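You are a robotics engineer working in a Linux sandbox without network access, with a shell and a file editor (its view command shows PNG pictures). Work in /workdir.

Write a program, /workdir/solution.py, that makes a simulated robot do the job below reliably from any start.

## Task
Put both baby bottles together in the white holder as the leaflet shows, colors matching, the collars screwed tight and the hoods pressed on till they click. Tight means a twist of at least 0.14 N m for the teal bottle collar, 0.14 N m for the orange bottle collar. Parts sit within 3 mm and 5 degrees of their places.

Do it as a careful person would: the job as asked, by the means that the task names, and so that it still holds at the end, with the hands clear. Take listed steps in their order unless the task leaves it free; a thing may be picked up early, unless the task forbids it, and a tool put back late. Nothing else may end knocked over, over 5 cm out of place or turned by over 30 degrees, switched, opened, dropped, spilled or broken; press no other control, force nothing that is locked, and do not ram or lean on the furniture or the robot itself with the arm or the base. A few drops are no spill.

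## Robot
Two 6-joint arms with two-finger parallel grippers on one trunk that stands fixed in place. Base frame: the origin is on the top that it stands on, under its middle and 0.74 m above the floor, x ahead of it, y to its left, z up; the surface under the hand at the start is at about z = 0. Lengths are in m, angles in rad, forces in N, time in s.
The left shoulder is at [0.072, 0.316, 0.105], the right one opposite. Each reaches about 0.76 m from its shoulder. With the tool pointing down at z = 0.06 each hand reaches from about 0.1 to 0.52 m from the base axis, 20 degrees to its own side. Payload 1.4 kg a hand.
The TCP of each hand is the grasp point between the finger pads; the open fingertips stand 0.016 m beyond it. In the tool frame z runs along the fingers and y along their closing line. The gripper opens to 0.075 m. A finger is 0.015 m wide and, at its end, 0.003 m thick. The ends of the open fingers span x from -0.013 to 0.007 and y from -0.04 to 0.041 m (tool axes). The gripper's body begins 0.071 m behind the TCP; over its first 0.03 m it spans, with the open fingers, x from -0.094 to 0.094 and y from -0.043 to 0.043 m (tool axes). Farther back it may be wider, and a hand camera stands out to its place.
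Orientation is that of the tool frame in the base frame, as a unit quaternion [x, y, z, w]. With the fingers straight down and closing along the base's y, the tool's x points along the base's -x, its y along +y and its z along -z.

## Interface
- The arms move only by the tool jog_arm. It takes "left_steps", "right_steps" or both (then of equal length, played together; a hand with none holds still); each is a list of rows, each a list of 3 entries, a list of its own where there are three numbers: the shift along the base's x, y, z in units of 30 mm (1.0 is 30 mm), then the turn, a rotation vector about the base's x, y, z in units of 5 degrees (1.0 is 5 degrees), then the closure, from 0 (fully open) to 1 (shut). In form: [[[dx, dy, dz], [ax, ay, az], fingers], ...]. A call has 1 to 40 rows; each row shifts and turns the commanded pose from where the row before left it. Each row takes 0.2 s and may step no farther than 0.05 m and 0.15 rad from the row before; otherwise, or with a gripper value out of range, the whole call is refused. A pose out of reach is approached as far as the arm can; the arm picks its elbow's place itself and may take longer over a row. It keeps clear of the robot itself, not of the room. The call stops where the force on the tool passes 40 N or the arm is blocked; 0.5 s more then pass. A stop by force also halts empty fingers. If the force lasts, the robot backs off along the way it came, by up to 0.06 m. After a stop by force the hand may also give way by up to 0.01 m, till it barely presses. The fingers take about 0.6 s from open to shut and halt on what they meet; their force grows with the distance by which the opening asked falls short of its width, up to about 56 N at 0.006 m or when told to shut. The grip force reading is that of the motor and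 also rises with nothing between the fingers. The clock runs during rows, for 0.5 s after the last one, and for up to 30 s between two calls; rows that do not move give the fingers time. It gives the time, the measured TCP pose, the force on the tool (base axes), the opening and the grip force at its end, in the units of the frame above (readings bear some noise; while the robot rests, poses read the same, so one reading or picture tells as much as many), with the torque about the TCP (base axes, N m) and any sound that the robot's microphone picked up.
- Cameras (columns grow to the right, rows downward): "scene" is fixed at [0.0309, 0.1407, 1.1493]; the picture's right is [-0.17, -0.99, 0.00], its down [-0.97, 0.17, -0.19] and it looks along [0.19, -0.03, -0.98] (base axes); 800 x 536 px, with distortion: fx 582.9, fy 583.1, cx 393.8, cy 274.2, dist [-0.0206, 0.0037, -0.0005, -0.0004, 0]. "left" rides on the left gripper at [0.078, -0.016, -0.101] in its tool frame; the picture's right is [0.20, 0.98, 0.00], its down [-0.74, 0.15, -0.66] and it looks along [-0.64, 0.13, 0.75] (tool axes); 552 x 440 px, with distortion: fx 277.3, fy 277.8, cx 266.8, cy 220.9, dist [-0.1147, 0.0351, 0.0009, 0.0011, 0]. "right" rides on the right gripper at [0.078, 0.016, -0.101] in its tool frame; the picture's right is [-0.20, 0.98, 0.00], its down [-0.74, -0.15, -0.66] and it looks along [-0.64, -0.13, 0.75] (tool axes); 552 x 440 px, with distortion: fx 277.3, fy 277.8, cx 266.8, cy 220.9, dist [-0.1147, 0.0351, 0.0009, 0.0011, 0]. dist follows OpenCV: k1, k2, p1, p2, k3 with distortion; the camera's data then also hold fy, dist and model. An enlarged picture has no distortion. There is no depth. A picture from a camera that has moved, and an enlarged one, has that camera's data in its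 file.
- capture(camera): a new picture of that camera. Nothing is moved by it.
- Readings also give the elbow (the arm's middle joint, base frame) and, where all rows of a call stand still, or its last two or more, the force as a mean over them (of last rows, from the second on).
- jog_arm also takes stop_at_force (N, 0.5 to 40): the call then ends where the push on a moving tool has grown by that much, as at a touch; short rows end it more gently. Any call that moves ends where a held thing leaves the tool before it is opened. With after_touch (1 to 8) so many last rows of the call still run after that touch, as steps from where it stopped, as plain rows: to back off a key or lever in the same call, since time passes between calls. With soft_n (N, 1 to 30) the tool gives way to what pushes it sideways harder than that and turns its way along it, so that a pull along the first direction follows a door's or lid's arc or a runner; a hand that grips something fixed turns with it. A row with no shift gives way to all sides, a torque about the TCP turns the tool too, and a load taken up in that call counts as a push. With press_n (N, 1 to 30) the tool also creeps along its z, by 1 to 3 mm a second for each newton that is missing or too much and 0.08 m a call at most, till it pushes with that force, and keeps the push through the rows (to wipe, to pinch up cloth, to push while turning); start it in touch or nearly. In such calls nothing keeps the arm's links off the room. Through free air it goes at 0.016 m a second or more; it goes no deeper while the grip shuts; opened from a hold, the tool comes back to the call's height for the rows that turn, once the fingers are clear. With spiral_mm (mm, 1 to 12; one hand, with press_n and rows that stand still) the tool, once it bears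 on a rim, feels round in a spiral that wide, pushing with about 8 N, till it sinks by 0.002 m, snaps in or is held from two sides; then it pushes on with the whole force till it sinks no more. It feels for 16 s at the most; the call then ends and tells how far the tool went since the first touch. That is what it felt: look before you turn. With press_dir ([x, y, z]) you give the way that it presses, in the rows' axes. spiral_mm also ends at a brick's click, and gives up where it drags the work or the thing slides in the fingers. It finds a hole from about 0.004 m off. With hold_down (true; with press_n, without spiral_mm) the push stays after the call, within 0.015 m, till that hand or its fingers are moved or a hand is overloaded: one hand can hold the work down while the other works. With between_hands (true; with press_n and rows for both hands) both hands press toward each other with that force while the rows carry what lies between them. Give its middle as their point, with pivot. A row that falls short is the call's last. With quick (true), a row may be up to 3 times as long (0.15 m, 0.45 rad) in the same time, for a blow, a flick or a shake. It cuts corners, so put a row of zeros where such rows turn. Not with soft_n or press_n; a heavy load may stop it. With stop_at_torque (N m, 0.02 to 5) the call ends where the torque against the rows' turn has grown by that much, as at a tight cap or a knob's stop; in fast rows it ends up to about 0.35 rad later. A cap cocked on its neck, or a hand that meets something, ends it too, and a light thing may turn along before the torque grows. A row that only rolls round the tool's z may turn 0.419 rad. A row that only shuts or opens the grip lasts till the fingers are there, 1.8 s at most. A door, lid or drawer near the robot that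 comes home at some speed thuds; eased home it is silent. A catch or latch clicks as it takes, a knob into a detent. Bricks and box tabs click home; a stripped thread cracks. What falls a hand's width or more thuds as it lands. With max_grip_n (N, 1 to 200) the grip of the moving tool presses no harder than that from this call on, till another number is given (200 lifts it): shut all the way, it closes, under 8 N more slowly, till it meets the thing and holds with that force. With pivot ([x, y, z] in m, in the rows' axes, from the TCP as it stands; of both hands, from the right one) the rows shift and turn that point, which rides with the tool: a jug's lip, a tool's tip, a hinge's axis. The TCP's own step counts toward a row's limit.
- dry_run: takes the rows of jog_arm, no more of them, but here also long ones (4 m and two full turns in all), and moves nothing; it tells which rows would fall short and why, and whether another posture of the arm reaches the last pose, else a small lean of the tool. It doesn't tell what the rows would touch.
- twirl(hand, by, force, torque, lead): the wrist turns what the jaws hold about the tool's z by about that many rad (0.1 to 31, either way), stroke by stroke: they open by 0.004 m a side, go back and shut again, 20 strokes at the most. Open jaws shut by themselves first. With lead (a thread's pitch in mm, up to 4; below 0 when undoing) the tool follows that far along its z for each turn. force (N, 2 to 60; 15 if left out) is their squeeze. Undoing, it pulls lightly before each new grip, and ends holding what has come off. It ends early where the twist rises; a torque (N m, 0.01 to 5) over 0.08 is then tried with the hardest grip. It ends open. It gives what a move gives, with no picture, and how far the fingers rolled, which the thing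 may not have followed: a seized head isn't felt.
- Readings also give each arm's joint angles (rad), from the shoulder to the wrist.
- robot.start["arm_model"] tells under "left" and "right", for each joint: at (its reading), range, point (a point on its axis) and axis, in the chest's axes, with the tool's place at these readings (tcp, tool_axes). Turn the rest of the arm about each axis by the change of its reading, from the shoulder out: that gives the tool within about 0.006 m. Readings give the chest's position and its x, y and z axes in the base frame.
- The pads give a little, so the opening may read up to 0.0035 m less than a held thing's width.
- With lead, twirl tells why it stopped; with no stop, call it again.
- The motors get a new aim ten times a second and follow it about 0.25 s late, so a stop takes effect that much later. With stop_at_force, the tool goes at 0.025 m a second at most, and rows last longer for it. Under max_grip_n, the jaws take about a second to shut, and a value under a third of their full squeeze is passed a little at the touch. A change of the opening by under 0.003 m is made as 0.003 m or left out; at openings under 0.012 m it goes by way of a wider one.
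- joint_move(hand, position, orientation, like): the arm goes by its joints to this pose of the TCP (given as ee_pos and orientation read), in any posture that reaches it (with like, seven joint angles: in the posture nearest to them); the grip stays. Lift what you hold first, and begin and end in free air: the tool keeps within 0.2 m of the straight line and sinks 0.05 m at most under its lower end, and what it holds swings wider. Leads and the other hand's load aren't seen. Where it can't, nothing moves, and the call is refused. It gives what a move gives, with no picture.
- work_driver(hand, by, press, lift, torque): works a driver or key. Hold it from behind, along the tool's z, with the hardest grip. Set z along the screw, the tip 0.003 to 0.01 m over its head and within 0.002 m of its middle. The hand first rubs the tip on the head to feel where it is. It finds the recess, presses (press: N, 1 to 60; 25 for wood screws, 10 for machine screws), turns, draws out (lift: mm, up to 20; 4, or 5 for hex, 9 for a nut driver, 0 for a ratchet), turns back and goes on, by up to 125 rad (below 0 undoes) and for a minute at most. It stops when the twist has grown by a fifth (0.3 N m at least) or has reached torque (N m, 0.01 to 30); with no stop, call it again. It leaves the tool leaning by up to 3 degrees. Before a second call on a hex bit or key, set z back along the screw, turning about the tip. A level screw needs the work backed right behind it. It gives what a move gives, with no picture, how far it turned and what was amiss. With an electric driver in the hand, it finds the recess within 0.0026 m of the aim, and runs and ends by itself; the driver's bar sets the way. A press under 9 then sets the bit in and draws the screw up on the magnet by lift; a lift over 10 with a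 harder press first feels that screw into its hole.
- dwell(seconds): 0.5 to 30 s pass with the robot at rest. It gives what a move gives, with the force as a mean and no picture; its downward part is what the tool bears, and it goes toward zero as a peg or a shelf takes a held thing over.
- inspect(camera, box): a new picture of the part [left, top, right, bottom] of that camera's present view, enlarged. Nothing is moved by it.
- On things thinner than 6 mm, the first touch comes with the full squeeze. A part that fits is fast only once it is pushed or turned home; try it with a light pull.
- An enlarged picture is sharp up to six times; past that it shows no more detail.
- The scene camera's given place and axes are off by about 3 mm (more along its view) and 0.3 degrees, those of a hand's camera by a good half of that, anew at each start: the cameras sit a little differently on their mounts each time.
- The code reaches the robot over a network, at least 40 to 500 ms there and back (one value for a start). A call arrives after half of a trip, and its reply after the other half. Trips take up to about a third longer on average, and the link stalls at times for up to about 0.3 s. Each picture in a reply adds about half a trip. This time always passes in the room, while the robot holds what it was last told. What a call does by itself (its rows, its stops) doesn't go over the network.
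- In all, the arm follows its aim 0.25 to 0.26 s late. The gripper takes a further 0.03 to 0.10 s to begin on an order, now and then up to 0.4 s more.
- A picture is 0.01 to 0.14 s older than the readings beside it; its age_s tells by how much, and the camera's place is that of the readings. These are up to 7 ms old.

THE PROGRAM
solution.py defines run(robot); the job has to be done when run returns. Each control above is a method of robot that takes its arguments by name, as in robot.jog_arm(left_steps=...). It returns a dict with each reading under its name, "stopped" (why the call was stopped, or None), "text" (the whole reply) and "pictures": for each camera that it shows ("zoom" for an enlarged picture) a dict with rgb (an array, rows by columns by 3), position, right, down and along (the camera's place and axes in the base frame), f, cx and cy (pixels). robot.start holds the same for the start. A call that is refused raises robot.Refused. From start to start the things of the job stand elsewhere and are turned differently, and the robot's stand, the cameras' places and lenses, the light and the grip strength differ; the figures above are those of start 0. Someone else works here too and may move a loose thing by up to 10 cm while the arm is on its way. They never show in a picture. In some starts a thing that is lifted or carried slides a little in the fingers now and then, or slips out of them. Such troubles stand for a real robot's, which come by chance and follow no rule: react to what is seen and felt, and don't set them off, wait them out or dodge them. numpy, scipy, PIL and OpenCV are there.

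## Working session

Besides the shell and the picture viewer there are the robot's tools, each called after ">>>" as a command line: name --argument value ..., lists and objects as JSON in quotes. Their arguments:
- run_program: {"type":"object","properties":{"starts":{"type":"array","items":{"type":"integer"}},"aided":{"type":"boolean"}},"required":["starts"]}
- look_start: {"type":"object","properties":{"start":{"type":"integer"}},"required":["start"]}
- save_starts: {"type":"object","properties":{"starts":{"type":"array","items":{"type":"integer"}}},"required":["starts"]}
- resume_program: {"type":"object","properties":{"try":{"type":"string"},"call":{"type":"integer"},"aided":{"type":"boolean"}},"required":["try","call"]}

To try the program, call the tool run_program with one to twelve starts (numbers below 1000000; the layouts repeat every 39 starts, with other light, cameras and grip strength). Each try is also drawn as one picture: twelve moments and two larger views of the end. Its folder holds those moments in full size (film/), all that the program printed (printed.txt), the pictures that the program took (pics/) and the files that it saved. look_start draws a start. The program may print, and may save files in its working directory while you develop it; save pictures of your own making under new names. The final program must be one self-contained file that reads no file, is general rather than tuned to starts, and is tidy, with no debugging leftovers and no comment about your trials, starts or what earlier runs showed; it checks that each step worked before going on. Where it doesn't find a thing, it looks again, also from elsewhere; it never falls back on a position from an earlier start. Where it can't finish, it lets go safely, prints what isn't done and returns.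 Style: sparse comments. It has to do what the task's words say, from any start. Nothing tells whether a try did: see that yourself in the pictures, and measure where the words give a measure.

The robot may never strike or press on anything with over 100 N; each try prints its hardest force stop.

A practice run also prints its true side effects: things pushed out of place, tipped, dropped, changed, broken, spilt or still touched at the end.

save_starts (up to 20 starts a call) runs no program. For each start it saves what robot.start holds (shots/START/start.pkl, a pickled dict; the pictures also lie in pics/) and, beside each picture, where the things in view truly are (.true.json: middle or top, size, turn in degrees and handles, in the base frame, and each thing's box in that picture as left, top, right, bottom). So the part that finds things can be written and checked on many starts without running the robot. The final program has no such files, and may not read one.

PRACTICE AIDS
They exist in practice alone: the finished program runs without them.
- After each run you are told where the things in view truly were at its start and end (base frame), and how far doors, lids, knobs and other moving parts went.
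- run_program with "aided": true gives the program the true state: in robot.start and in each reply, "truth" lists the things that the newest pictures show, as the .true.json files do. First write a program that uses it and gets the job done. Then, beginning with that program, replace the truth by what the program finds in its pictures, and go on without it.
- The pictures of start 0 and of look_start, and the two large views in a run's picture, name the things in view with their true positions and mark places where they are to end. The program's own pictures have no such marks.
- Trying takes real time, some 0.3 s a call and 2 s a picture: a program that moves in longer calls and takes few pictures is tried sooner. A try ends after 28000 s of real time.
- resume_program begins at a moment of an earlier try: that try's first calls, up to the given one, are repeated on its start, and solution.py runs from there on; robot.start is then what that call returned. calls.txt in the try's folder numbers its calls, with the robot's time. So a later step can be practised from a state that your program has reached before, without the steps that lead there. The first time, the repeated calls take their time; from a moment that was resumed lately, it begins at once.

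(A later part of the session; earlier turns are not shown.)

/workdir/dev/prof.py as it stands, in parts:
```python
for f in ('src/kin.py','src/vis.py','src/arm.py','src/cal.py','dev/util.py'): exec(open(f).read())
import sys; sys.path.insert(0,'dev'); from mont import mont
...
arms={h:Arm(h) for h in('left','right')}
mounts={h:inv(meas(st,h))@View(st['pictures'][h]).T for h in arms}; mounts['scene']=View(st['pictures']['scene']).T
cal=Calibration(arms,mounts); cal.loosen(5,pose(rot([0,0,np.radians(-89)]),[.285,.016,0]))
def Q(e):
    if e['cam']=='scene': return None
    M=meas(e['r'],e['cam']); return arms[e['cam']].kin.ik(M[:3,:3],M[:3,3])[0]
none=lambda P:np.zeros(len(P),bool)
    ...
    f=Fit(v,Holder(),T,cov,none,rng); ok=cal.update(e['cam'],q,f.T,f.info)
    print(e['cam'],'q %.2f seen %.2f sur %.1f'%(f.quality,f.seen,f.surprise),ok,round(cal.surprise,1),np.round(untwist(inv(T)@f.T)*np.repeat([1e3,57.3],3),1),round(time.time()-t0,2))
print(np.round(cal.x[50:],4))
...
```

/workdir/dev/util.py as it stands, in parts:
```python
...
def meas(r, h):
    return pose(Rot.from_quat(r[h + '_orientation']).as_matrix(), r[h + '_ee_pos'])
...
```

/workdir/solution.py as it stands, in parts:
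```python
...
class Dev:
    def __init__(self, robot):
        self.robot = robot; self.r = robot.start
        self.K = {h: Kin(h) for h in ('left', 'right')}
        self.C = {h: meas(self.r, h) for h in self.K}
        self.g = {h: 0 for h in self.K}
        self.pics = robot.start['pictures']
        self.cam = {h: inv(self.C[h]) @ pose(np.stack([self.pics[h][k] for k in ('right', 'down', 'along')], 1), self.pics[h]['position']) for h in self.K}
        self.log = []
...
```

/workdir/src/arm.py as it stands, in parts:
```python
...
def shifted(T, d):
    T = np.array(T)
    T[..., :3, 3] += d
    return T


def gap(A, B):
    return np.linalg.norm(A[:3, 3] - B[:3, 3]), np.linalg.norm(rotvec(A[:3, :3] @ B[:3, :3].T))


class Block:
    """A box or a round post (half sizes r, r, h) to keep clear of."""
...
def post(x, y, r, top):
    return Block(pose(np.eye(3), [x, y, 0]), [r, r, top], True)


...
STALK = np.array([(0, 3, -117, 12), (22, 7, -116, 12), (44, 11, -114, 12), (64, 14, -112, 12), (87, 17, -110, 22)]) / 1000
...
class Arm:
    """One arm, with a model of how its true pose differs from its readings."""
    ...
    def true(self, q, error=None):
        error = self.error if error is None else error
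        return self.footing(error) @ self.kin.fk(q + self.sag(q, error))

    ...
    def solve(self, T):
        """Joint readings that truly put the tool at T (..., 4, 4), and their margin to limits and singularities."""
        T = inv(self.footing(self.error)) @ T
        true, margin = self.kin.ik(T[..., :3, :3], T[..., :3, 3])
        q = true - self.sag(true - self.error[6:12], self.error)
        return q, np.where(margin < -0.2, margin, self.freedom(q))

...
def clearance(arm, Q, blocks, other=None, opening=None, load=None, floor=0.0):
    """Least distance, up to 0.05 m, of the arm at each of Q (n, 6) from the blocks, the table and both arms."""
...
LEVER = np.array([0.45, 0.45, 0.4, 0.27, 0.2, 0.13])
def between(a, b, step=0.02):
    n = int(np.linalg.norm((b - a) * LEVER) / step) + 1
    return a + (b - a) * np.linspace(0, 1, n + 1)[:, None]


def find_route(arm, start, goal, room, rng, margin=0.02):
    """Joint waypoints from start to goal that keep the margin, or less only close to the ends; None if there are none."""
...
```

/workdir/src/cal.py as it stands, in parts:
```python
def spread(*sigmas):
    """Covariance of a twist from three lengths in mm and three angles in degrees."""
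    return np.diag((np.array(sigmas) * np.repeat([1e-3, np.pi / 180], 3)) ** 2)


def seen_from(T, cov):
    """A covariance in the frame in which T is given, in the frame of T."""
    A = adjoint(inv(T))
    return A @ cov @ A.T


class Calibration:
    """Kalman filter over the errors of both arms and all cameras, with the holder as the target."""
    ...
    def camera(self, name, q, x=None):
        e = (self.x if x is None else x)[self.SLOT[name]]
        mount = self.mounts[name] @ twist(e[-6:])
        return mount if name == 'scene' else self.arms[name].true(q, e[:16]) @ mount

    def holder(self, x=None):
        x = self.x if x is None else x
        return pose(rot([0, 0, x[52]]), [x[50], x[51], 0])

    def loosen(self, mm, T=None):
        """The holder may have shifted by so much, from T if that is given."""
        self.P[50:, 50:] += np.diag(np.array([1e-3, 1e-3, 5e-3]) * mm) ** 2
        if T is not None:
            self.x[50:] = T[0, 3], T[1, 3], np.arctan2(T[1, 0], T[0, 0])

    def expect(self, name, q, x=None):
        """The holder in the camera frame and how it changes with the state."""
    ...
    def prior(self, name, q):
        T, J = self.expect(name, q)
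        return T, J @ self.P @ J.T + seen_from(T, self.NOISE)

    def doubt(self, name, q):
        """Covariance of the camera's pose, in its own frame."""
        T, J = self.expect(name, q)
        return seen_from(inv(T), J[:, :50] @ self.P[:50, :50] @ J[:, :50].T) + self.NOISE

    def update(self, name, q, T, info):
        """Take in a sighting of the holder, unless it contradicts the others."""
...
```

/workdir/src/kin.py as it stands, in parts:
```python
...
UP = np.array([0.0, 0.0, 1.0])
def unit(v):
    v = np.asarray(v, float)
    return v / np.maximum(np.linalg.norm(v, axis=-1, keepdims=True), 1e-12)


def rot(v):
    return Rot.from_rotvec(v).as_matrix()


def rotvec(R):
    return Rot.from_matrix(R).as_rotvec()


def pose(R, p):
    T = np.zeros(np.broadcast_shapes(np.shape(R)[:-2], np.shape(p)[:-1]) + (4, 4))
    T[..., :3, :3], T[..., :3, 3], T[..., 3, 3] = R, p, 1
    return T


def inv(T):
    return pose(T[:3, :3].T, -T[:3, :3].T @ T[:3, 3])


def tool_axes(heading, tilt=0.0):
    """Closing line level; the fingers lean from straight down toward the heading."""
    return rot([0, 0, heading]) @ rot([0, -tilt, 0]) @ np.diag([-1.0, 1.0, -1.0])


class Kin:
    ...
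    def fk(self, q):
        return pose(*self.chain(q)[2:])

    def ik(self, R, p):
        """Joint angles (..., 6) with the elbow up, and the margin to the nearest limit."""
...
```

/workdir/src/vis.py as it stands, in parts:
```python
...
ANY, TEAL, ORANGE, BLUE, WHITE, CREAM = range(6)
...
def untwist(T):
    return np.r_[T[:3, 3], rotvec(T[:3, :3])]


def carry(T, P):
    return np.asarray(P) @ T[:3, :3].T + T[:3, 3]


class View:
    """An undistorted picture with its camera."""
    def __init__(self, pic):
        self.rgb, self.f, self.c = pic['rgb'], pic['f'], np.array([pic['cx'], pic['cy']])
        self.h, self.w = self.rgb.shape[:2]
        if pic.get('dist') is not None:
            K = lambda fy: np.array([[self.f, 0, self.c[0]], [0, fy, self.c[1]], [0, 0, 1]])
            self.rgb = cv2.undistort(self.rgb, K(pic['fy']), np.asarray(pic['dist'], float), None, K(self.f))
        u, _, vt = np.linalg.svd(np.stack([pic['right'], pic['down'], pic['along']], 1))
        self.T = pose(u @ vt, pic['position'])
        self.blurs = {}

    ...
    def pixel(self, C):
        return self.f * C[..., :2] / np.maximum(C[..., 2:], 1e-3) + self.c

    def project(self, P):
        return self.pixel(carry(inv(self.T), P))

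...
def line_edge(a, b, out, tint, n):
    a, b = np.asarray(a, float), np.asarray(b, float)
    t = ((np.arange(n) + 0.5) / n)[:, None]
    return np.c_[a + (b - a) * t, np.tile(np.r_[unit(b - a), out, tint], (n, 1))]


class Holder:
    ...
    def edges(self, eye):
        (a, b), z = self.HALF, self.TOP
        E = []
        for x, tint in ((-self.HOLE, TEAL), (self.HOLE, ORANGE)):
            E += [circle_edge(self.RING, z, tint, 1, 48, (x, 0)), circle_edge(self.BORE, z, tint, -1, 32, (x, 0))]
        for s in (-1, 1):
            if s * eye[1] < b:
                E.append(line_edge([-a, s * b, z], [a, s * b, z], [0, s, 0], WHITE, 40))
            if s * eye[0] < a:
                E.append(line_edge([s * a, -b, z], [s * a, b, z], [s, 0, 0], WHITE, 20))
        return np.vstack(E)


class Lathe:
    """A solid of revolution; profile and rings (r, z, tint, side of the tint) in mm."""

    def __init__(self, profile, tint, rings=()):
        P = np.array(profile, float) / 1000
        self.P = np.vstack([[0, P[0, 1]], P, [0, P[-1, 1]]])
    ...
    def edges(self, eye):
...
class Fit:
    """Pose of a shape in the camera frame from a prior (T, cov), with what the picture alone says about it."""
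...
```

```bash
cd /workdir; python - <<'E'
s=open('dev/prof.py').read()
s=s.replace("M=meas(e['r'],e['cam']); return","M=View(e['pic']).T@inv(mounts[e['cam']]); return")
s=s.replace("round(time.time()-t0,2))","*(() if q is None else (np.round(gap(arms[e['cam']].kin.fk(q),meas(e['r'],e['cam']))*np.array([1e3,57.3]),1),np.round(q,2),e['pic'].get('age_s')))) if cal.surprise>9 else 0")
open('dev/prof.py','w').write(s)
E
python dev/prof.py | cut -c1-200; python -c "
import pickle
L=pickle.load(open('/workdir/runs/007_start38/log.pkl','rb'))
print({k:v for k,v in L[3]['pic'].items() if k!='rgb'}); print(L[3]['r']['text'])"
```

```text
left q 0.99 seen 1.00 sur 10.4 True 9.2 [-0.9 -3.5 -3.2 -0.5  0.4  0.5] [1.2 0.1] [ 1.31 -1.14  2.16  1.33  2.33 -0.17] 0.025
left q 1.00 seen 1.00 sur 19.2 True 18.8 [-4.1  4.4  1.8  0.3  0.2  0.2] [0.6 0.1] [ 1.15 -0.33  1.78  1.45  2.02  0.64] 0.041
left q 1.00 seen 1.00 sur 12.7 True 9.5 [ 0.6  3.8  2.4  0.3 -0.2 -0.1] [1.7 0. ] [ 0.2  -0.52  1.7   1.4   1.12 -1.62] 0.044
left q 1.00 seen 1.00 sur 10.5 True 9.1 [-1.7  2.1 -0.6  0.1  0.3  0.1] [1.2 0.2] [ 1.08 -0.84  1.94  1.42  1.92 -0.13] 0.023
left q 0.99 seen 1.00 sur 25.7 True 22.0 [ 0.7 -3.6 -2.  -0.1  0.4 -0.4] [1.6 0.3] [ 1.08 -1.12  2.15  1.3   1.67 -0.6 ] 0.022
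left q 0.15 seen 1.00 sur 12.9 True 12.4 [-1.7 -1.7 -3.3 -0.3  0.3  0. ] [1.3 0.1] [ 0.24 -0.86  2.14  1.05  1.4  -0.7 ] 0.039
left q 1.00 seen 1.00 sur 13.3 True 12.6 [-1.   3.   0.9  0.1 -0.   0.3] [1.6 0. ] [ 0.76 -1.03  2.12  1.18  1.94 -0.43] 0.037
left q 0.14 seen 1.00 sur 15.5 True 14.4 [ 0.3 -8.4 -4.9 -1.   0.1 -0.3] [1.9 0.1] [-2.92 -0.75  2.12  2.86  1.92  1.84] 0.013
right q 0.82 seen 1.00 sur 62.1 False 56.0 [-1.3 -7.5 -4.1 -0.9 -0.1  0.3] [1.8 0.4] [-0.51 -1.15  2.33  1.05  0.57 -1.51] 0.018
right q 0.85 seen 1.00 sur 12.2 True 11.2 [ 1.6 -1.4 -3.8 -0.5 -0.3  0.2] [0.6 0. ] [ 0.23  0.24  1.19  1.39  1.01 -1.53] 0.039
right q 0.99 seen 1.00 sur 11.7 True 10.3 [-0.1 -3.4  1.6 -0.4  0.3  0.2] [0.5 0.1] [-0.39  0.12  1.68  1.46  0.64  1.22] 0.033
right q 0.97 seen 1.00 sur 92.8 False 91.5 [ 6.4  7.5 -2.   0.3 -0.5 -0.8] [0.8 0.1] [ 1.15 -0.92  1.98  1.4   2.23  0.03] 0.039
left q 0.98 seen 0.90 sur 20.5 True 19.9 [-2.7  0.6 -2.9 -0.2  0.6  0. ] [1.5 0.1] [ 0.89  0.34  1.4   1.4   1.56 -1.35] 0.039
left q 0.96 seen 0.98 sur 16.6 True 12.8 [-0.1 -1.7 -1.2 -0.1  0.2 -0.2] [1.8 0.2] [ 0.63  0.38  1.42  1.41  1.23 -1.76] 0.018
left q 0.98 seen 0.98 sur 14.6 True 10.2 [-0.2 -1.1 -0.  -0.3  0.3 -0.1] [1.5 0.1] [ 0.37  0.45  1.54  1.39  0.89 -1.94] 0.021
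[ 0.2816  0.0149 -1.5551]
[2.87 2.39 2.37 0.14 0.25 0.25]
[3.13 2.14 2.06 0.15 0.22 0.23]
[2.93 2.17 2.16 0.14 0.23 0.24]
[2.87 2.22 1.91 0.13 0.2  0.23]
[2.91 1.8  3.14 0.13 0.26 0.18]
[3.41 1.6  2.63 0.12 0.25 0.17]
[2.92 1.14 3.58 0.12 0.27 0.16]
{'position': array([0.096 , 0.3568, 0.2248]), 'right': array([0.5651, 0.6876, 0.456 ]), 'down': array([-0.3756, -0.2777,  0.8842]), 'along': array([ 0.7346, -0.6709,  0.1012]), 'f': 700.5, 'cx': 707.8, 'cy': 536.8, 'age_s': 0.025}
t: 16.5
left_ee_pos: [0.1929, 0.2718, 0.2325]
left_orientation: [0.47, 0.729, 0.093, 0.489]
left_force: [-0.1, 0.9, -0.9]
left_torque: [-0.06, -0.01, -0.06]
left_opening: 0.0749
left_gripper_force: 0.1
left_joint angles: [1.189, -1.161, 0.0, 2.168, 1.265, 2.243, -0.278]
left_elbow: [-0.0229, 0.5059, 0.21]
right_ee_pos: [0.24, -0.4509, 0.3436]
right_orientation: [0.305, 0.838, -0.154, 0.426]
right_force: [1.0, -0.4, 0.4]
right_torque: [0.02, -0.01, 0.0]
right_opening: 0.0749
right_gripper_force: 0.1
right_joint angles: [-0.702, -0.496, 0.0, 1.491, 1.208, 1.567, 0.0]
right_elbow: [-0.0211, -0.2321, 0.337]
left joints allow a turn about the tool's z of: [0.175, 0.0]
chest position: [-0.0, -0.0, 0.1051]
chest axes: [[1.0, 0.0, 0.0], [0.0, 1.0, 0.0], [0.0, 0.0, 1.0]]
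```

```bash
cd /workdir; cat > src/parts.py <<'E'


def bottle_shape(h, tint):
    profile = [(25, 0), (27, 3), (27, h - 40), (27.3, h - 39.9), (27.3, h - 26), (27, h - 25.9), (27, h - 24), (21, h - 14), (21, h)]
    return Lathe(profile, [WHITE] * 4 + [tint] + [WHITE] * 5, [(27.3, h - 40, tint, 1), (27.3, h - 26, tint, -1)])


def vent_shape(h):
    return Lathe([(2.7, 0), (4.5, 2), (4.5, h - 41), (16, h - 21), (16, h - 12), (21, h - 12), (21, h - 8), (9.5, h - 8), (9.5, h)], BLUE)


def teat_shape():
    return Lathe([(21, 0), (21, 3), (17, 3), (16, 13), (14.5, 16.4), (6.2, 25.8), (6.1, 34.8), (3.6, 38)], CREAM)


def collar_shape(tint):
    return Lathe([(28, 0), (28, 10), (24, 10), (24, 20)], tint, [(17.5, 20, tint, 0)])


def hood_shape(tint):
    return Lathe([(28, 0), (28, 18), (17.8, 42.5), (12.7, 48)], tint)


class Part:
    """A part with its pose and that pose's covariance: in the base frame, or in the frame of the tool that holds it."""

    def __init__(self, name, kind, shape):
        self.name, self.kind, self.shape = name, kind, shape
        self.T = self.cov = self.hand = None
        self.seated = False

    def blocks(self):
        P, out = self.shape.P, []
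        cuts = {'vent': (0, self.shape.height - 0.04), 'teat': (0, 0.004, 0.024), 'hood': (0, 0.032)}.get(self.kind, (0,))
        for lo, hi in zip(cuts, cuts[1:] + (self.shape.height,)):
            r = np.interp(np.linspace(lo + 1e-4, hi - 1e-4, 50), P[1:-1, 1], P[1:-1, 0]).max()
            out.append(Block(self.T @ pose(np.eye(3), [0, 0, (lo + hi) / 2]), [r, r, (hi - lo) / 2], True))
        return out

    def balls(self):
        """Balls in the part's frame that roughly fill it."""
        P, out = self.shape.P, []
        for z in np.arange(0.006, self.shape.height, 0.012):
            r = np.interp(np.linspace(z - 0.006, z + 0.006, 9), P[1:-1, 1], P[1:-1, 0]).max()
            turns = np.arange(8) * np.pi / 4 if r > 0.01 else [0]
            out += [[max(r - 0.007, 0) * np.cos(a), max(r - 0.007, 0) * np.sin(a), z, 0.007] for a in turns]
        return np.array(out)
E
cat > src/rig.py <<'E'


class Trouble(Exception):
    """A step did not work out."""


def blend(A, B, t):
    t = np.asarray(t, float)[:, None]
    return pose(rot(t * rotvec(B[:3, :3] @ A[:3, :3].T)) @ A[:3, :3], A[:3, 3] + t * (B[:3, 3] - A[:3, 3]))


def steps(poses):
    return np.diff(poses[:, :3, 3], axis=0), rotvec(poses[1:, :3, :3] @ np.swapaxes(poses[:-1, :3, :3], 1, 2))


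class Rig:
    """The robot with what is known of the room: moves in true coordinates, and looks."""

    def __init__(self, robot):
        self.robot, self.now, self.rng = robot, robot.start, np.random.default_rng(0)
        self.arms = {side: Arm(side) for side in ('left', 'right')}
        self.lens = {name: View(robot.start['pictures'][name]) for name in ('left', 'right', 'scene')}
        mounts = {side: inv(self.reading(arm)) @ self.lens[side].T for side, arm in self.arms.items()}
        self.cal = Calibration(self.arms, dict(mounts, scene=self.lens['scene'].T))
        self.parts, self.others, self.holder_found, self.moving = [], [], False, True

    def call(self, control, **arguments):
        reply = getattr(self.robot, control)(**arguments)
        self.now = {**self.now, **reply}
        for side, arm in self.arms.items():
            arm.opening = self.now[side + '_opening']
        return reply

    def reading(self, arm):
        return pose(Rot.from_quat(self.now[arm.side + '_orientation']).as_matrix(), self.now[arm.side + '_ee_pos'])

    def joints(self, arm, T=None):
        T = self.reading(arm) if T is None else T
        return arm.kin.ik(T[:3, :3], T[:3, 3])[0]

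    def tool(self, arm):
        return arm.true(self.joints(arm))

    def partner(self, arm):
        return self.arms['left' if arm.side == 'right' else 'right']

    def where(self, part):
        return part.T if part.hand is None else self.tool(part.hand) @ part.T

    def blocks(self, skip=()):
        out = list(self.others)
        if self.holder_found and 'holder' not in skip:
            out.append(Block(shifted(self.cal.holder(), [0, 0, 0.016]), [0.102, 0.05, 0.016]))
        return out + [b for p in self.parts if p.T is not None and p.hand is None and p not in skip for b in p.blocks()]

    def load(self, arm):
        for part in self.parts:
            if part.hand is arm:
                return np.c_[carry(part.T, part.balls()[:, :3]), part.balls()[:, 3]]

    def room(self, arm, skip=(), opening=None):
        other = self.partner(arm)
        blocks, load, balls = self.blocks(skip), self.load(arm), other.balls(self.joints(other), load=self.load(other))
        return lambda Q: clearance(arm, Q, blocks, balls, opening, load)

    def jog(self, arm, shifts, turns, **options):
        rows = [[(s / 0.03).tolist(), (np.degrees(t) / 5).tolist(), arm.closure] for s, t in zip(shifts, turns)]
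        for i in range(0, len(rows), 40):
            self.moving = True
            if stopped := self.call('jog_arm', **{arm.side + '_steps': rows[i:i + 40]}, **options)['stopped']:
                return stopped

    def follow(self, arm, Q, speed=1.0, **options):
        """Run through finely spaced joint readings, easing in and out; gives the reason of a stop."""
        shifts, turns = steps(arm.kin.fk(Q))
        size = np.maximum(np.linalg.norm(shifts, axis=1) / 0.04, np.linalg.norm(turns, axis=1) / 0.12) / speed
        along = np.r_[0, np.cumsum(size + 1e-9)]
        n = int(along[-1]) + 1 + 2 * (along[-1] > 1)
        pace = np.r_[0, np.cumsum(np.minimum(np.minimum(np.arange(n), np.arange(n)[::-1]) + 1, 3))]
        Q = np.stack([np.interp(pace / pace[-1] * along[-1], along, q) for q in Q.T], 1)
        shifts, turns = steps(arm.kin.fk(Q))
        if max(np.linalg.norm(shifts, axis=1).max() / 0.049, np.linalg.norm(turns, axis=1).max() / 0.148) > 1:
            return self.follow(arm, Q, speed * 0.85, **options)
        return self.jog(arm, shifts, turns, **options)

    def glide(self, arm, poses, speed=0.4, **options):
        """Take the tool from where it is through true poses."""
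        Q, margin = arm.solve(poses)
        if margin.min() < -0.15 or np.abs(np.diff(Q, axis=0)).max(initial=0) > 0.6:
            raise Trouble('the way is out of reach')
        return self.follow(arm, np.vstack([self.joints(arm), Q[1:]]), speed, **options)

    def line(self, arm, T, speed=0.4, **options):
        return self.glide(arm, blend(self.tool(arm), T, np.linspace(0, 1, 16)), speed, **options)

    def settle(self, arm, T, within=0.0006):
        for _ in range(3):
            far, turned = gap(self.tool(arm), T)
            if far < within and turned < 0.01:
                return
            self.line(arm, T)

    def travel(self, arm, goal, margin=0.025, speed=1.0):
        for _ in range(3):
            path = find_route(arm, self.joints(arm), goal, self.room(arm), self.rng, margin)
            if path is None:
                raise Trouble('no free way')
            Q = np.vstack([between(a, b, 0.01) for a, b in zip(path, path[1:])])
            if stopped := self.follow(arm, Q, speed):
                raise Trouble(f'stopped on the way ({stopped})')
            if np.linalg.norm((self.joints(arm) - goal) * LEVER) < 0.015:
                return
        raise Trouble('the arm does not get there')

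    def fingers(self, arm, opening, force=200):
        arm.closure = float(np.clip(1 - opening / 0.075, 0, 1))
        self.jog(arm, np.zeros((1, 3)), np.zeros((1, 3)), max_grip_n=force)

    def picture(self, camera, points=None, margin=0.02):
        """A picture, enlarged around the points, with the camera's calibrated pose."""
        if self.moving:
            self.call('dwell', seconds=0.6)
            self.moving = False
        arm, lens, box = self.arms.get(camera), self.lens[camera], None
        if points is not None:
            C = carry(inv(self.cal.camera(camera, arm and self.joints(arm))), points)
            C = C[C[:, 2] > 0.03]
            if len(C):
                uv, pad = lens.distort(lens.pixel(C)), margin * lens.f / C[:, 2:]
                lo, hi = np.maximum((uv - pad).min(0), 0), np.minimum((uv + pad).max(0), [lens.w, lens.h])
                box = [*map(int, lo), *map(int, hi)] if (hi - lo).min() > 20 else None
        if box:
            view = View(self.call('inspect', camera=camera, box=box)['pictures']['zoom'])
        else:
            view = View(self.call('capture', camera=camera)['pictures'][camera])
        view.name, view.q = camera, arm and self.joints(arm, view.T @ inv(self.cal.mounts[camera]))
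        view.T = self.cal.camera(camera, view.q)
        return view

    def hidden(self, camera, eye, target=None, q=None):
        """A test for points that the arms or other things hide from the eye."""
        centres, radii = [], []
        for side, arm in self.arms.items():
            C, r = arm.balls(q if side == camera and q is not None else self.joints(arm))
            keep = slice(-len(STALK) if side == camera else None)
            centres, radii = centres + [C[keep] - eye], radii + [r[keep]]
        C, r = np.vstack(centres), np.concatenate(radii)
        solids = [(p.shape, inv(self.where(p))) for p in self.parts if p.T is not None and p is not target]
        if self.holder_found and target is not None:
            solids.append((Holder(), inv(self.cal.holder())))

        def test(P):
            d = P - eye
            t = np.clip(d @ C.T / np.sum(d * d, 1)[:, None], 0, 1)
            out = (np.linalg.norm(t[..., None] * d[:, None] - C, axis=-1) < r).any(1)
            for shape, back in solids:
                out |= shape.hides(carry(back, eye), carry(back, P), 0.985, 0.0005)
            return out
        return test

    def fit(self, view, shape, T, cov, target=None):
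        return Fit(view, shape, T, cov, self.hidden(view.name, view.T[:3, 3], target), self.rng)

    def see_holder(self, view):
        fit = self.fit(view, Holder(), *self.cal.prior(view.name, view.q))
        good = fit.quality > 0.6 and fit.seen > 0.25 and self.cal.update(view.name, view.q, fit.T, fit.info)
        view.T = self.cal.camera(view.name, view.q)
        return good

    def holder_corners(self):
        return carry(self.cal.holder(), [[x, y, Holder.TOP] for x in (-0.1, 0.1) for y in (-0.05, 0.05)])

    def viewpoints(self, arm, points, near, far, margin=0.035, target=None):
        """Free postures from which the hand's camera sees the points."""
        n, u = 1500, self.rng.uniform
        middle = points.mean(0)
        heading = np.arctan2(*(middle - arm.kin.base)[1::-1]) + u(-1.9, 1.9, n)
        aim = unit([-0.4, 0.1 * -arm.kin.s, 0.9])
        R = tool_axes(heading, u(-0.3, 0.8, n)) @ rot(u(-0.5, 0.5, (n, 1)) * aim)
        eyes = middle - u(near, far, (n, 1)) * (R @ aim)
        Q, free = arm.solve(pose(R, eyes - R @ self.cal.mounts[arm.side][:3, 3]))
        Q, eyes = Q[free > 0.08][:300], eyes[free > 0.08][:300]
        clear = np.flatnonzero(self.room(arm)(Q) > margin)[:60] if len(Q) else []
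        return Q[[i for i in clear if self.hidden(arm.side, eyes[i], target, Q[i])(points).mean() < 0.3]]

    def calibrate(self, arm, views=7):
        """Look at the holder from well spread postures to learn the arm's true geometry."""
        points = carry(self.cal.holder(), Holder().edges(UP)[::6, :3])
        Q, used, good = self.viewpoints(arm, points, 0.2, 0.32, 0.045), [], 0
        while len(Q) > len(used) and good < views and len(used) < 2 * views:
            novelty = np.min([np.linalg.norm((Q - q) * [1, 1, 1, 1, 1, 0.5], axis=1) for q in used or [self.joints(arm)]], 0)
            used.append(Q[np.argmax(novelty if used else -novelty)])
            self.travel(arm, used[-1], 0.04)
            good += self.see_holder(self.picture(arm.side, self.holder_corners(), 0.012 if good else 0.035))
        return good >= 3
E
python - <<'E'
s=open('src/vis.py').read()
s=s.replace('''        if pic.get('dist') is not None:
''','''        self.k = pic.get('dist')
        if self.k is not None:
''').replace("np.asarray(pic['dist'], float)","np.asarray(self.k, float)")
s=s.replace('''    def project(self, P):''','''    def distort(self, uv):
        r2 = np.minimum(np.sum((uv - self.c) ** 2, -1, keepdims=True) / self.f ** 2, 2)
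        return uv if self.k is None else self.c + (uv - self.c) * (1 + self.k[0] * r2 + self.k[1] * r2 ** 2)

    def project(self, P):''')
s=s.replace('''                E.append(line_edge([s * a, -b, z], [s * a, b, z], [s, 0, 0], WHITE, 20))
        return np.vstack(E)
''','''                E.append(line_edge([s * a, -b, z], [s * a, b, z], [s, 0, 0], WHITE, 20))
        return np.vstack(E)

    def hides(self, eye, P, reach, grow):
        """Whether the points lie below the top and behind or inside the block."""
        d = P - eye
        ta, tb = (np.array([[-self.HALF[0], -self.HALF[1], 0], [*self.HALF, self.TOP + grow]])[:, None] - eye) / (d + 1e-12)
        return np.minimum(ta, tb).max(1) < np.minimum(np.maximum(ta, tb).min(1), reach)
''')
open('src/vis.py','w').write(s)
s=open('src/kin.py').read()
s=s.replace('''    return rot([0, 0, heading]) @ rot([0, -tilt, 0]) @ np.diag([-1.0, 1.0, -1.0])''','''    return rot(np.multiply.outer(heading, UP)) @ rot(np.multiply.outer(tilt, [0, -1, 0])) @ np.diag([-1.0, 1.0, -1.0])''')
open('src/kin.py','w').write(s)
E
cat > dev/aid.py <<'E'


import pickle, time
LOGV = []
HOME = np.array([-0.7, -0.5, 1.5, 1.2, 1.57, 0])
def truthT(o):
    R = rot([0, 0, np.radians(o['yaw'])])
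    if o['tilt'] > 45: R = R @ rot([0, np.radians(o['tilt']), 0])
    return pose(R, np.array(o['centre']) - R[:, 2] * o['size'][2] / 2)
KINDS = {'tall baby bottle': ('bottle', lambda: bottle_shape(140, TEAL)), 'short baby bottle': ('bottle', lambda: bottle_shape(90, ORANGE)),
         'long vent tube': ('vent', lambda: vent_shape(141)), 'short vent tube': ('vent', lambda: vent_shape(91)), 'wide teat': ('teat', teat_shape),
         'teal bottle collar': ('collar', lambda: collar_shape(TEAL)), 'orange bottle collar': ('collar', lambda: collar_shape(ORANGE)),
         'teal bottle hood': ('hood', lambda: hood_shape(TEAL)), 'orange bottle hood': ('hood', lambda: hood_shape(ORANGE))}
def from_truth(rig, things):
    rig.parts, rig.others = [], []
    for o in things:
        T = pose(rot([0, 0, np.radians(o['yaw'])]), o['centre']); s = np.array(o['size']) / 2
        if o['name'] in KINDS:
            k, mk = KINDS[o['name']]; p = Part(o['name'], k, mk()); p.T = truthT(o)
            p.cov = seen_from(pose(p.T[:3, :3], [0, 0, 0]), spread(3, 3, 1, .3, .3, 3 if k == 'vent' else 0)); rig.parts.append(p)
        elif o['name'] == 'bottle holder':
            if not rig.holder_found: rig.cal.loosen(3, truthT(o)); rig.holder_found = True
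        elif o['name'] == 'drying stand': rig.others += [Block(pose(T[:3, :3], [*o['centre'][:2], 0]), [s[0], s[1], .006])] + [post(*carry(T, p)[:2], .012, .05) for p in ([0, .05, 0], [0, .1, 0], [.05, 0, 0], [.1, 0, 0], [0, -.05, 0], [0, -.1, 0], [-.05, 0, 0], [-.1, 0, 0]) if abs(p[0]) < s[0] and abs(p[1]) < s[1]]
        elif 'leaflet' in o['name'] : rig.others.append(Block(pose(T[:3, :3] @ rot([0, 0.49, 0]), o['centre']), [0.01, 0.22, 0.16]))
        else: rig.others.append(Block(T, s))
def fmt(T): return np.round(untwist(T) * np.repeat([1e3, 57.3], 3), 1)
def spy(rig):
    old = rig.picture
    def pic(*a, **k):
        v = old(*a, **k); LOGV.append(dict(rgb=v.rgb, f=v.f, c=v.c, T=v.T, name=v.name, q=v.q, t=rig.now['t'], doubt=rig.cal.doubt(v.name, v.q))); return v
    rig.picture = pic
def done():
    pickle.dump(LOGV, open('log.pkl', 'wb')); print(' ' * 3000)
E
cat > dev/e5.py <<'E'
def run(robot):
    rig = Rig(robot); spy(rig)
    from_truth(rig, robot.start['truth'])
    print([(o['name'], o['centre'], o['size'], o['yaw']) for o in robot.start['truth'] if o['name'] not in KINDS])
    oldu = rig.cal.update
    def upd(name, q, T, info):
        G = rig.cal.expect(name, q)[0]; ok = oldu(name, q, T, info); LOGV[-1].update(obs=T, info=info)
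        print(name, ok, round(rig.cal.surprise, 1), fmt(inv(G) @ T), None if q is None else np.round(q, 2), rig.now['t']); return ok
    rig.cal.update = upd
    try:
        for a in rig.arms.values(): rig.travel(a, HOME, 0.04)
        rig.see_holder(rig.picture('scene', rig.holder_corners()))
        print(rig.now.keys())
        from_truth(rig, rig.now['truth'])
        for a in rig.arms.values():
            rig.calibrate(a, 16)
            for i in range(2):
                rig.call('dwell', seconds=2); rig.see_holder(rig.picture(a.side, rig.holder_corners()))
            rig.travel(a, HOME)
    finally:
        done()
E
cat > mk <<'E'
#!/bin/sh
cd /workdir; cat src/kin.py src/vis.py src/arm.py src/cal.py src/parts.py src/rig.py "$@" > solution.py; python -m py_compile solution.py
E
chmod +x mk; ./mk dev/aid.py dev/e5.py; python - <<'E'
import json
for s in (0,29):
  for o in json.load(open(f'/workdir/shots/{s}/pics/000_scene.true.json'))['things']:
    if 'stand' in o['name'] or 'leaf' in o['name'] or 'box' in o['name']: print(o)
E
```

```text
{'name': 'drying stand', 'centre': [0.41, 0.235, 0.023], 'size': [0.27, 0.068, 0.045], 'yaw': -90.0, 'tilt': 0, 'foot_top_z': [0.0, 0.045], 'box': [207, 239, 330, 299]}
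```

```bash
cd /workdir; python - <<'E'
s=open('dev/aid.py').read()
s=s.replace("rig.parts, rig.others = [], []","rig.parts, rig.others = [], [Block(pose(rot([0, 0.49, 0]), [0.57, 0.0, 0.133]), [0.01, 0.25, 0.16])]")
s=s.replace("elif 'leaflet' in o['name'] : rig.others.append(Block(pose(T[:3, :3] @ rot([0, 0.49, 0]), o['centre']), [0.01, 0.22, 0.16]))","elif 'leaflet' in o['name']: pass")
open('dev/aid.py','w').write(s)
E
./mk dev/aid.py dev/e5.py; cat dev/stats.py; python dev/stats.py | cut -c1-260
```

```text
import pickle,json,sys,numpy as np,collections
S=collections.defaultdict(list)
for s in range(39):
    t=json.load(open(f'shots/{s}/pics/000_scene.true.json'))['things']
    d=pickle.load(open(f'shots/{s}/start.pkl','rb'))
    row=[]
    for o in t:
        S[o['name']].append(o['centre']+[o['yaw'],o['tilt']])
    g=lambda n:' '.join('(%.2f,%.2f%s)'%(o['centre'][0],o['centre'][1],(',%d'%o['yaw'] if 'tube' in n or 'holder' in n else '')) for o in t if o['name']==n)
    print(s,'H',g('bottle holder'),'B',g('tall baby bottle'),g('short baby bottle'),'V',g('long vent tube'),g('short vent tube'),'T',g('wide teat'),'C',g('teal bottle collar'),g('orange bottle collar'),'D',g('teal bottle hood'),g('orange bottle hood'),'L',g('leaflet'),'S',g('drying stand'))
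for k,v in S.items():
    v=np.array(v);print(k,len(v),v.min(0),v.max(0))
0 H (0.39,0.14,-107) B (0.33,0.42) (0.22,0.38) V (0.21,0.25,-54) (0.46,0.59,135) T (0.50,0.49) (0.14,0.14) C (0.22,0.05) (0.24,-0.09) D (0.26,-0.18) (0.43,-0.04) L  S 
1 H (0.20,-0.14,-103) B (0.23,0.04) (0.30,0.20) V (0.35,-0.06,106) (0.21,0.16,-25) T (0.39,0.18) (0.14,0.12) C (0.29,-0.49) (0.38,-0.26) D (0.18,-0.37) (0.28,-0.38) L (0.60,-0.07) S (0.41,0.17)
2 H (0.25,-0.17,1) B (0.11,0.09) (0.31,-0.01) V (0.33,0.30,-40) (0.33,0.12,-84) T (0.41,0.18) (0.41,-0.22) C (0.39,-0.05) (0.32,-0.30) D (0.22,-0.04) (0.27,-0.45) L (0.60,-0.10) S (0.43,0.16)
3 H (0.22,-0.23,-76) B (0.31,-0.01) (0.21,0.12) V (0.54,0.10,78) (0.04,-0.12,15) T (0.44,0.22) (0.44,-0.21) C (0.33,-0.56) (0.17,-0.46) D (0.41,-0.39) (0.28,-0.44) L (0.60,-0.20) S (0.41,0.04)
4 H (0.18,-0.10,-8) B (0.36,0.33) (0.17,0.09) V (0.38,-0.07,63) (0.21,0.24,-40) T (0.28,0.05) (0.25,0.13) C (0.34,-0.27) (0.12,-0.47) D (0.43,-0.23) (0.50,-0.42) L (0.59,-0.07) S (0.41,0.14)
5 H (0.18,0.06,-152) B (0.31,0.40) (0.30,0.28) V (0.19,0.26,26) (0.27,0.53,-64) T (0.35,0.07) (0.40,-0.10) C (0.32,-0.16) (0.40,-0.01) D (0.29,-0.25) (0.41,-0.19) L  S (0.41,0.34)
6 H (0.21,-0.23,-64) B (0.09,0.14) (0.31,0.08) V (0.30,0.37,63) (0.47,0.04,-64) T (0.53,0.17) (0.16,-0.00) C (0.40,-0.46) (0.36,-0.30) D (0.15,-0.45) (0.44,-0.15) L (0.60,-0.11) S (0.41,0.12)
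7 H (0.22,0.30,-122) B (0.33,0.54) (0.41,0.31) V (0.22,0.54,-36) (0.11,0.67,179) T (0.39,0.19) (0.36,0.09) C (0.17,-0.00) (0.23,0.10) D (0.42,-0.04) (0.43,0.08) L  S 
8 H (0.30,-0.10,-86) B (0.19,-0.04) (0.32,0.09) V (0.41,0.29,-163) (0.18,0.13,-170) T (0.56,0.17) (0.41,-0.07) C (0.43,-0.35) (0.17,-0.28) D (0.44,-0.25) (0.16,-0.17) L (0.60,-0.10) S (0.41,0.14)
9 H (0.30,0.18,-93) B (0.20,0.34) (0.42,0.17) V (0.32,0.41,-177) (0.14,0.47,18) T (0.51,0.43) (0.43,0.08) C (0.33,-0.03) (0.20,0.12) D (0.21,-0.04) (0.49,-0.19) L  S 
10 H (0.23,0.21,4) B (0.20,0.32) (0.33,0.41) V (0.15,0.64,-57) (0.31,0.59,-171) T (0.16,0.43) (0.43,0.24) C (0.31,0.09) (0.18,0.07) D (0.40,0.16) (0.34,-0.06) L  S (0.41,0.43)
11 H (0.23,0.12,96) B (0.20,0.37) (0.53,0.33) V (0.40,0.32,137) (0.26,0.49,-39) T (0.43,-0.06) (0.30,0.39) C (0.15,-0.32) (0.32,-0.15) D (0.14,-0.13) (0.39,-0.29) L  S 
12 H (0.31,0.23,90) B (0.28,0.53) (0.16,0.19) V (0.12,0.56,-100) (0.17,0.67,-176) T (0.45,0.37) (0.12,0.44) C (0.24,0.01) (0.38,-0.06) D (0.17,0.10) (0.44,0.19) L  S 
13 H (0.26,-0.10,-90) B (0.20,0.34) (0.32,0.08) V (0.13,0.04,-159) (0.17,0.21,99) T (0.49,0.20) (0.37,-0.19) C (0.31,-0.36) (0.20,-0.34) D (0.17,-0.50) (0.40,-0.38) L (0.58,-0.08) S (0.41,0.14)
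14 H (0.30,0.07,-92) B (0.17,0.34) (0.19,0.04) V (0.26,0.24,65) (0.35,0.49,38) T (0.41,0.13) (0.57,0.46) C (0.23,-0.09) (0.35,-0.12) D (0.12,-0.20) (0.46,-0.15) L  S (0.41,0.34)
15 H (0.30,-0.14,-4) B (0.22,0.21) (0.29,-0.02) V (0.61,0.22,-155) (0.34,0.32,117) T (0.16,-0.01) (0.27,0.11) C (0.30,-0.39) (0.12,-0.15) D (0.44,-0.32) (0.40,-0.43) L (0.60,-0.10) S (0.41,0.14)
16 H (0.15,-0.03,115) B (0.37,0.56) (0.30,0.46) V (0.37,0.01,177) (0.38,0.49,95) T (0.29,0.12) (0.21,0.45) C (0.20,-0.27) (0.26,0.27) D (0.33,-0.11) (0.38,-0.29) L  S (0.41,0.34)
17 H (0.28,0.12,96) B (0.12,0.43) (0.13,0.18) V (0.30,0.38,-54) (0.25,0.52,-19) T (0.42,0.21) (0.14,0.02) C (0.33,-0.13) (0.39,-0.02) D (0.42,0.07) (0.05,-0.10) L  S (0.42,0.32)
18 H (0.32,-0.09,-78) B (0.59,0.25) (0.17,-0.04) V (0.24,0.29,146) (0.51,0.31,-4) T (0.13,0.04) (0.35,0.45) C (0.14,-0.16) (0.15,-0.35) D (0.26,-0.43) (0.32,-0.30) L (0.60,-0.06) S (0.41,0.23)
19 H (0.39,0.15,-92) B (0.26,0.73) (0.29,0.51) V (0.14,0.45,120) (0.58,0.57,-74) T (0.44,0.54) (0.27,0.59) C (0.09,0.10) (0.42,0.35) D (0.28,0.30) (0.24,-0.10) L  S 
20 H (0.29,-0.22,-90) B (0.42,-0.17) (0.27,-0.00) V (0.33,0.13,-162) (0.43,0.23,90) T (0.39,-0.09) (0.43,-0.29) C (0.35,-0.53) (0.13,-0.48) D (0.14,-0.15) (0.30,-0.39) L (0.59,-0.21) S (0.42,0.03)
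21 H (0.28,-0.26,-149) B (0.10,0.09) (0.17,-0.08) V (0.42,0.03,81) (0.15,0.20,89) T (0.38,0.26) (0.30,-0.01) C (0.38,-0.46) (0.20,-0.42) D (0.38,-0.59) (0.14,-0.54) L  S (0.41,0.04)
22 H (0.29,0.23,-85) B (0.28,0.56) (0.18,0.55) V (0.18,0.30,175) (0.38,0.53,20) T (0.30,0.39) (0.41,0.19) C (0.14,-0.07) (0.24,0.03) D (0.49,-0.05) (0.15,0.04) L (0.58,0.24) S (0.41,0.43)
23 H (0.24,-0.07,-14) B (0.18,0.11) (0.41,-0.11) V (0.43,0.35,22) (0.55,0.36,171) T (0.22,0.37) (0.33,0.12) C (0.18,-0.37) (0.48,-0.32) D (0.33,-0.23) (0.19,-0.20) L (0.58,-0.01) S (0.34,0.25)
24 H (0.21,-0.02,-42) B (0.32,0.42) (0.32,0.53) V (0.26,0.32,-110) (0.20,0.16,154) T (0.59,0.31) (0.29,0.17) C (0.40,-0.16) (0.27,-0.34) D (0.41,-0.34) (0.37,-0.04) L  S (0.41,0.28)
25 H (0.36,0.07,170) B (0.53,0.36) (0.28,0.22) V (0.34,0.26,174) (0.17,0.26,26) T (0.23,0.39) (0.44,0.49) C (0.29,-0.29) (0.44,-0.05) D (0.11,-0.04) (0.36,-0.08) L  S 
26 H (0.32,0.16,88) B (0.19,0.31) (0.27,0.42) V (0.42,0.67,37) (0.46,0.23,10) T (0.18,0.58) (0.18,0.20) C (0.17,0.00) (0.25,-0.07) D (0.14,-0.18) (0.42,-0.03) L  S (0.41,0.43)
27 H (0.14,0.08,-77) B (0.29,0.49) (0.34,0.05) V (0.45,0.23,180) (0.29,0.39,-11) T (0.44,0.04) (0.45,-0.04) C (0.41,-0.21) (0.26,-0.04) D (0.36,-0.10) (0.24,-0.33) L (0.60,0.10) S (0.45,0.37)
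28 H (0.29,0.07,-90) B (0.59,0.35) (0.10,0.12) V (0.33,0.24,106) (0.19,0.27,-140) T (0.20,0.39) (0.48,0.35) C (0.24,-0.20) (0.25,-0.33) D (0.43,0.07) (0.13,-0.06) L  S (0.41,0.28)
29 H (0.29,0.00,-90) B (0.52,0.30) (0.20,0.18) V (0.31,0.23,-25) (0.45,0.18,-97) T (0.19,0.27) (0.28,-0.21) C (0.37,-0.19) (0.17,-0.02) D (0.43,-0.29) (0.19,-0.35) L  S (0.41,0.23)
30 H (0.18,-0.00,-117) B (0.62,0.28) (0.28,0.21) V (0.22,0.43,67) (0.44,0.05,74) T (0.36,0.00) (0.16,0.23) C (0.29,-0.18) (0.39,-0.09) D (0.43,-0.21) (0.13,-0.19) L (0.61,-0.00) S (0.41,0.23)
31 H (0.36,-0.15,148) B (0.18,-0.03) (0.18,0.10) V (0.37,0.15,-176) (0.28,0.00,90) T (0.41,0.39) C (0.32,-0.45) (0.20,-0.36) D (0.18,-0.19) (0.31,-0.34) L (0.60,-0.16) S (0.44,0.15)
32 H (0.17,0.03,-178) B (0.29,0.46) (0.32,0.17) V (0.35,-0.04,-6) (0.35,0.28,140) T (0.53,0.27) (0.30,0.38) C (0.40,-0.34) (0.34,-0.19) D (0.07,-0.13) (0.44,-0.05) L  S (0.41,0.23)
33 H (0.28,-0.11,-84) B (0.10,-0.02) (0.13,0.09) V (0.32,0.06,80) (0.47,0.29,-177) T (0.34,0.32) (0.39,-0.20) C (0.15,-0.42) (0.20,-0.31) D (0.31,-0.37) (0.41,-0.09) L (0.57,-0.04) S (0.41,0.14)
34 H (0.22,-0.03,-116) B (0.32,0.15) (0.23,0.20) V (0.55,0.26,134) (0.33,0.36,-90) T (0.43,0.05) (0.08,0.10) C (0.07,-0.11) (0.28,-0.37) D (0.31,-0.23) (0.40,-0.03) L (0.59,-0.03) S (0.41,0.23)
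35 H (0.32,-0.23,-92) B (0.27,0.10) (0.45,-0.15) V (0.33,0.25,177) (0.08,-0.11,88) T (0.32,-0.00) (0.43,-0.30) C (0.15,-0.46) (0.26,-0.53) D (0.42,-0.46) (0.13,-0.18) L (0.60,-0.16) S (0.41,0.04)
36 H (0.33,-0.10,16) B (0.21,0.21) (0.30,0.07) V (0.26,0.34,164) (0.16,0.09,-110) T (0.13,-0.07) (0.41,0.07) C (0.19,-0.25) (0.34,-0.28) D (0.34,-0.44) (0.44,-0.35) L (0.58,-0.07) S (0.41,0.13)
37 H (0.28,0.11,-86) B (0.22,0.42) (0.42,0.03) V (0.45,0.38,-180) (0.25,0.29,33) T (0.39,0.13) (0.10,0.15) C (0.18,-0.17) (0.15,0.02) D (0.36,-0.07) (0.41,-0.19) L (0.60,0.10) S (0.42,0.39)
38 H (0.28,0.02,-89) B (0.31,0.46) (0.12,-0.02) V (0.30,0.26,-117) (0.58,0.26,-85) T (0.41,0.03) (0.06,0.16) C (0.27,-0.33) (0.12,0.07) D (0.40,-0.07) (0.23,-0.18) L (0.58,-0.03) S (0.41,0.23)
bottle holder 39 [ 1.36e-01 -2.64e-01  1.60e-02 -1.78e+02  0.00e+00] [3.86e-01 2.99e-01 1.60e-02 1.70e+02 0.00e+00]
tall baby bottle 39 [ 8.50e-02 -1.71e-01  2.70e-02 -1.72e+02  0.00e+00] [6.24e-01 7.28e-01 7.00e-02 1.74e+02 9.00e+01]
long vent tube 39 [ 1.23e-01 -6.90e-02  1.30e-02 -1.80e+02  8.00e+01] [6.13e-01 6.67e-01 1.70e-02 1.80e+02 8.50e+01]
wide teat 77 [ 6.00e-02 -2.96e-01  1.20e-02 -1.80e+02  0.00e+00] [5.89e-01 5.91e-01 2.50e-02 1.77e+02 1.15e+02]
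short baby bottle 39 [ 1.01e-01 -1.55e-01  4.50e-02 -1.68e+02  0.00e+00] [5.28e-01 5.45e-01 4.50e-02 1.73e+02 0.00e+00]
short vent tube 39 [ 3.90e-02 -1.16e-01  1.30e-02 -1.77e+02  7.40e+01] [5.81e-01 6.68e-01 1.70e-02 1.79e+02 8.20e+01]
teal bottle collar 39 [ 6.90e-02 -5.61e-01  1.00e-02 -1.79e+02  0.00e+00] [4.31e-01 1.01e-01 1.00e-02 1.75e+02 0.00e+00]
teal bottle hood 39 [ 7.50e-02 -5.95e-01  2.40e-02 -1.48e+02  0.00e+00] [4.88e-01 3.03e-01 2.40e-02 1.80e+02 0.00e+00]
orange bottle collar 39 [ 1.16e-01 -5.30e-01  1.00e-02 -1.78e+02  0.00e+00] [4.83e-01 3.49e-01 1.00e-02 1.79e+02 0.00e+00]
orange bottle hood 39 [ 5.20e-02 -5.38e-01  2.40e-02 -1.73e+02  0.00e+00] [5.01e-01 1.87e-01 2.40e-02 1.60e+02 0.00e+00]
pink button rim 31 [ 3.15e-01 -7.40e-01  1.20e-02 -9.00e+01  0.00e+00] [ 3.15e-01 -2.40e-01  1.20e-02 -9.00e+01  0.00e+00]
orange button rim 34 [ 3.85e-01 -7.10e-01  1.20e-02 -9.00e+01  0.00e+00] [ 3.85e-01 -3.10e-01  1.20e-02 -9.00e+01  0.00e+00]
red button rim 21 [ 3.15e-01 -8.10e-01  1.20e-02 -9.00e+01  0.00e+00] [ 3.15e-01 -3.10e-01  1.20e-02 -9.00e+01  0.00e+00]
blue button rim 27 [ 2.45e-01 -7.40e-01  1.20e-02 -9.00e+01  0.00e+00] [ 2.45e-01 -3.40e-01  1.20e-02 -9.00e+01  0.00e+00]
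green button rim 8 [ 3.85e-01 -6.80e-01  1.20e-02 -9.00e+01  0.00e+00] [ 3.85e-01 -3.80e-01  1.20e-02 -9.00e+01  0.00e+00]
drying stand 32 [ 3.39e-01  3.30e-02  2.30e-02 -1.04e+02  0.00e+00] [ 4.47e-01  4.35e-01  2.30e-02 -8.60e+01  0.00e+00]
leaflet 21 [  0.57   -0.215   0.133 -91.      0.   ] [  0.608   0.244   0.133 -87.      0.   ]
teal button rim 5 [ 3.15e-01 -6.80e-01  1.20e-02 -9.00e+01  0.00e+00] [ 3.15e-01 -3.80e-01  1.20e-02 -9.00e+01  0.00e+00]
purple button rim 4 [ 2.45e-01 -8.10e-01  1.20e-02 -9.00e+01  0.00e+00] [ 2.45e-01 -5.10e-01  1.20e-02 -9.00e+01  0.00e+00]
```

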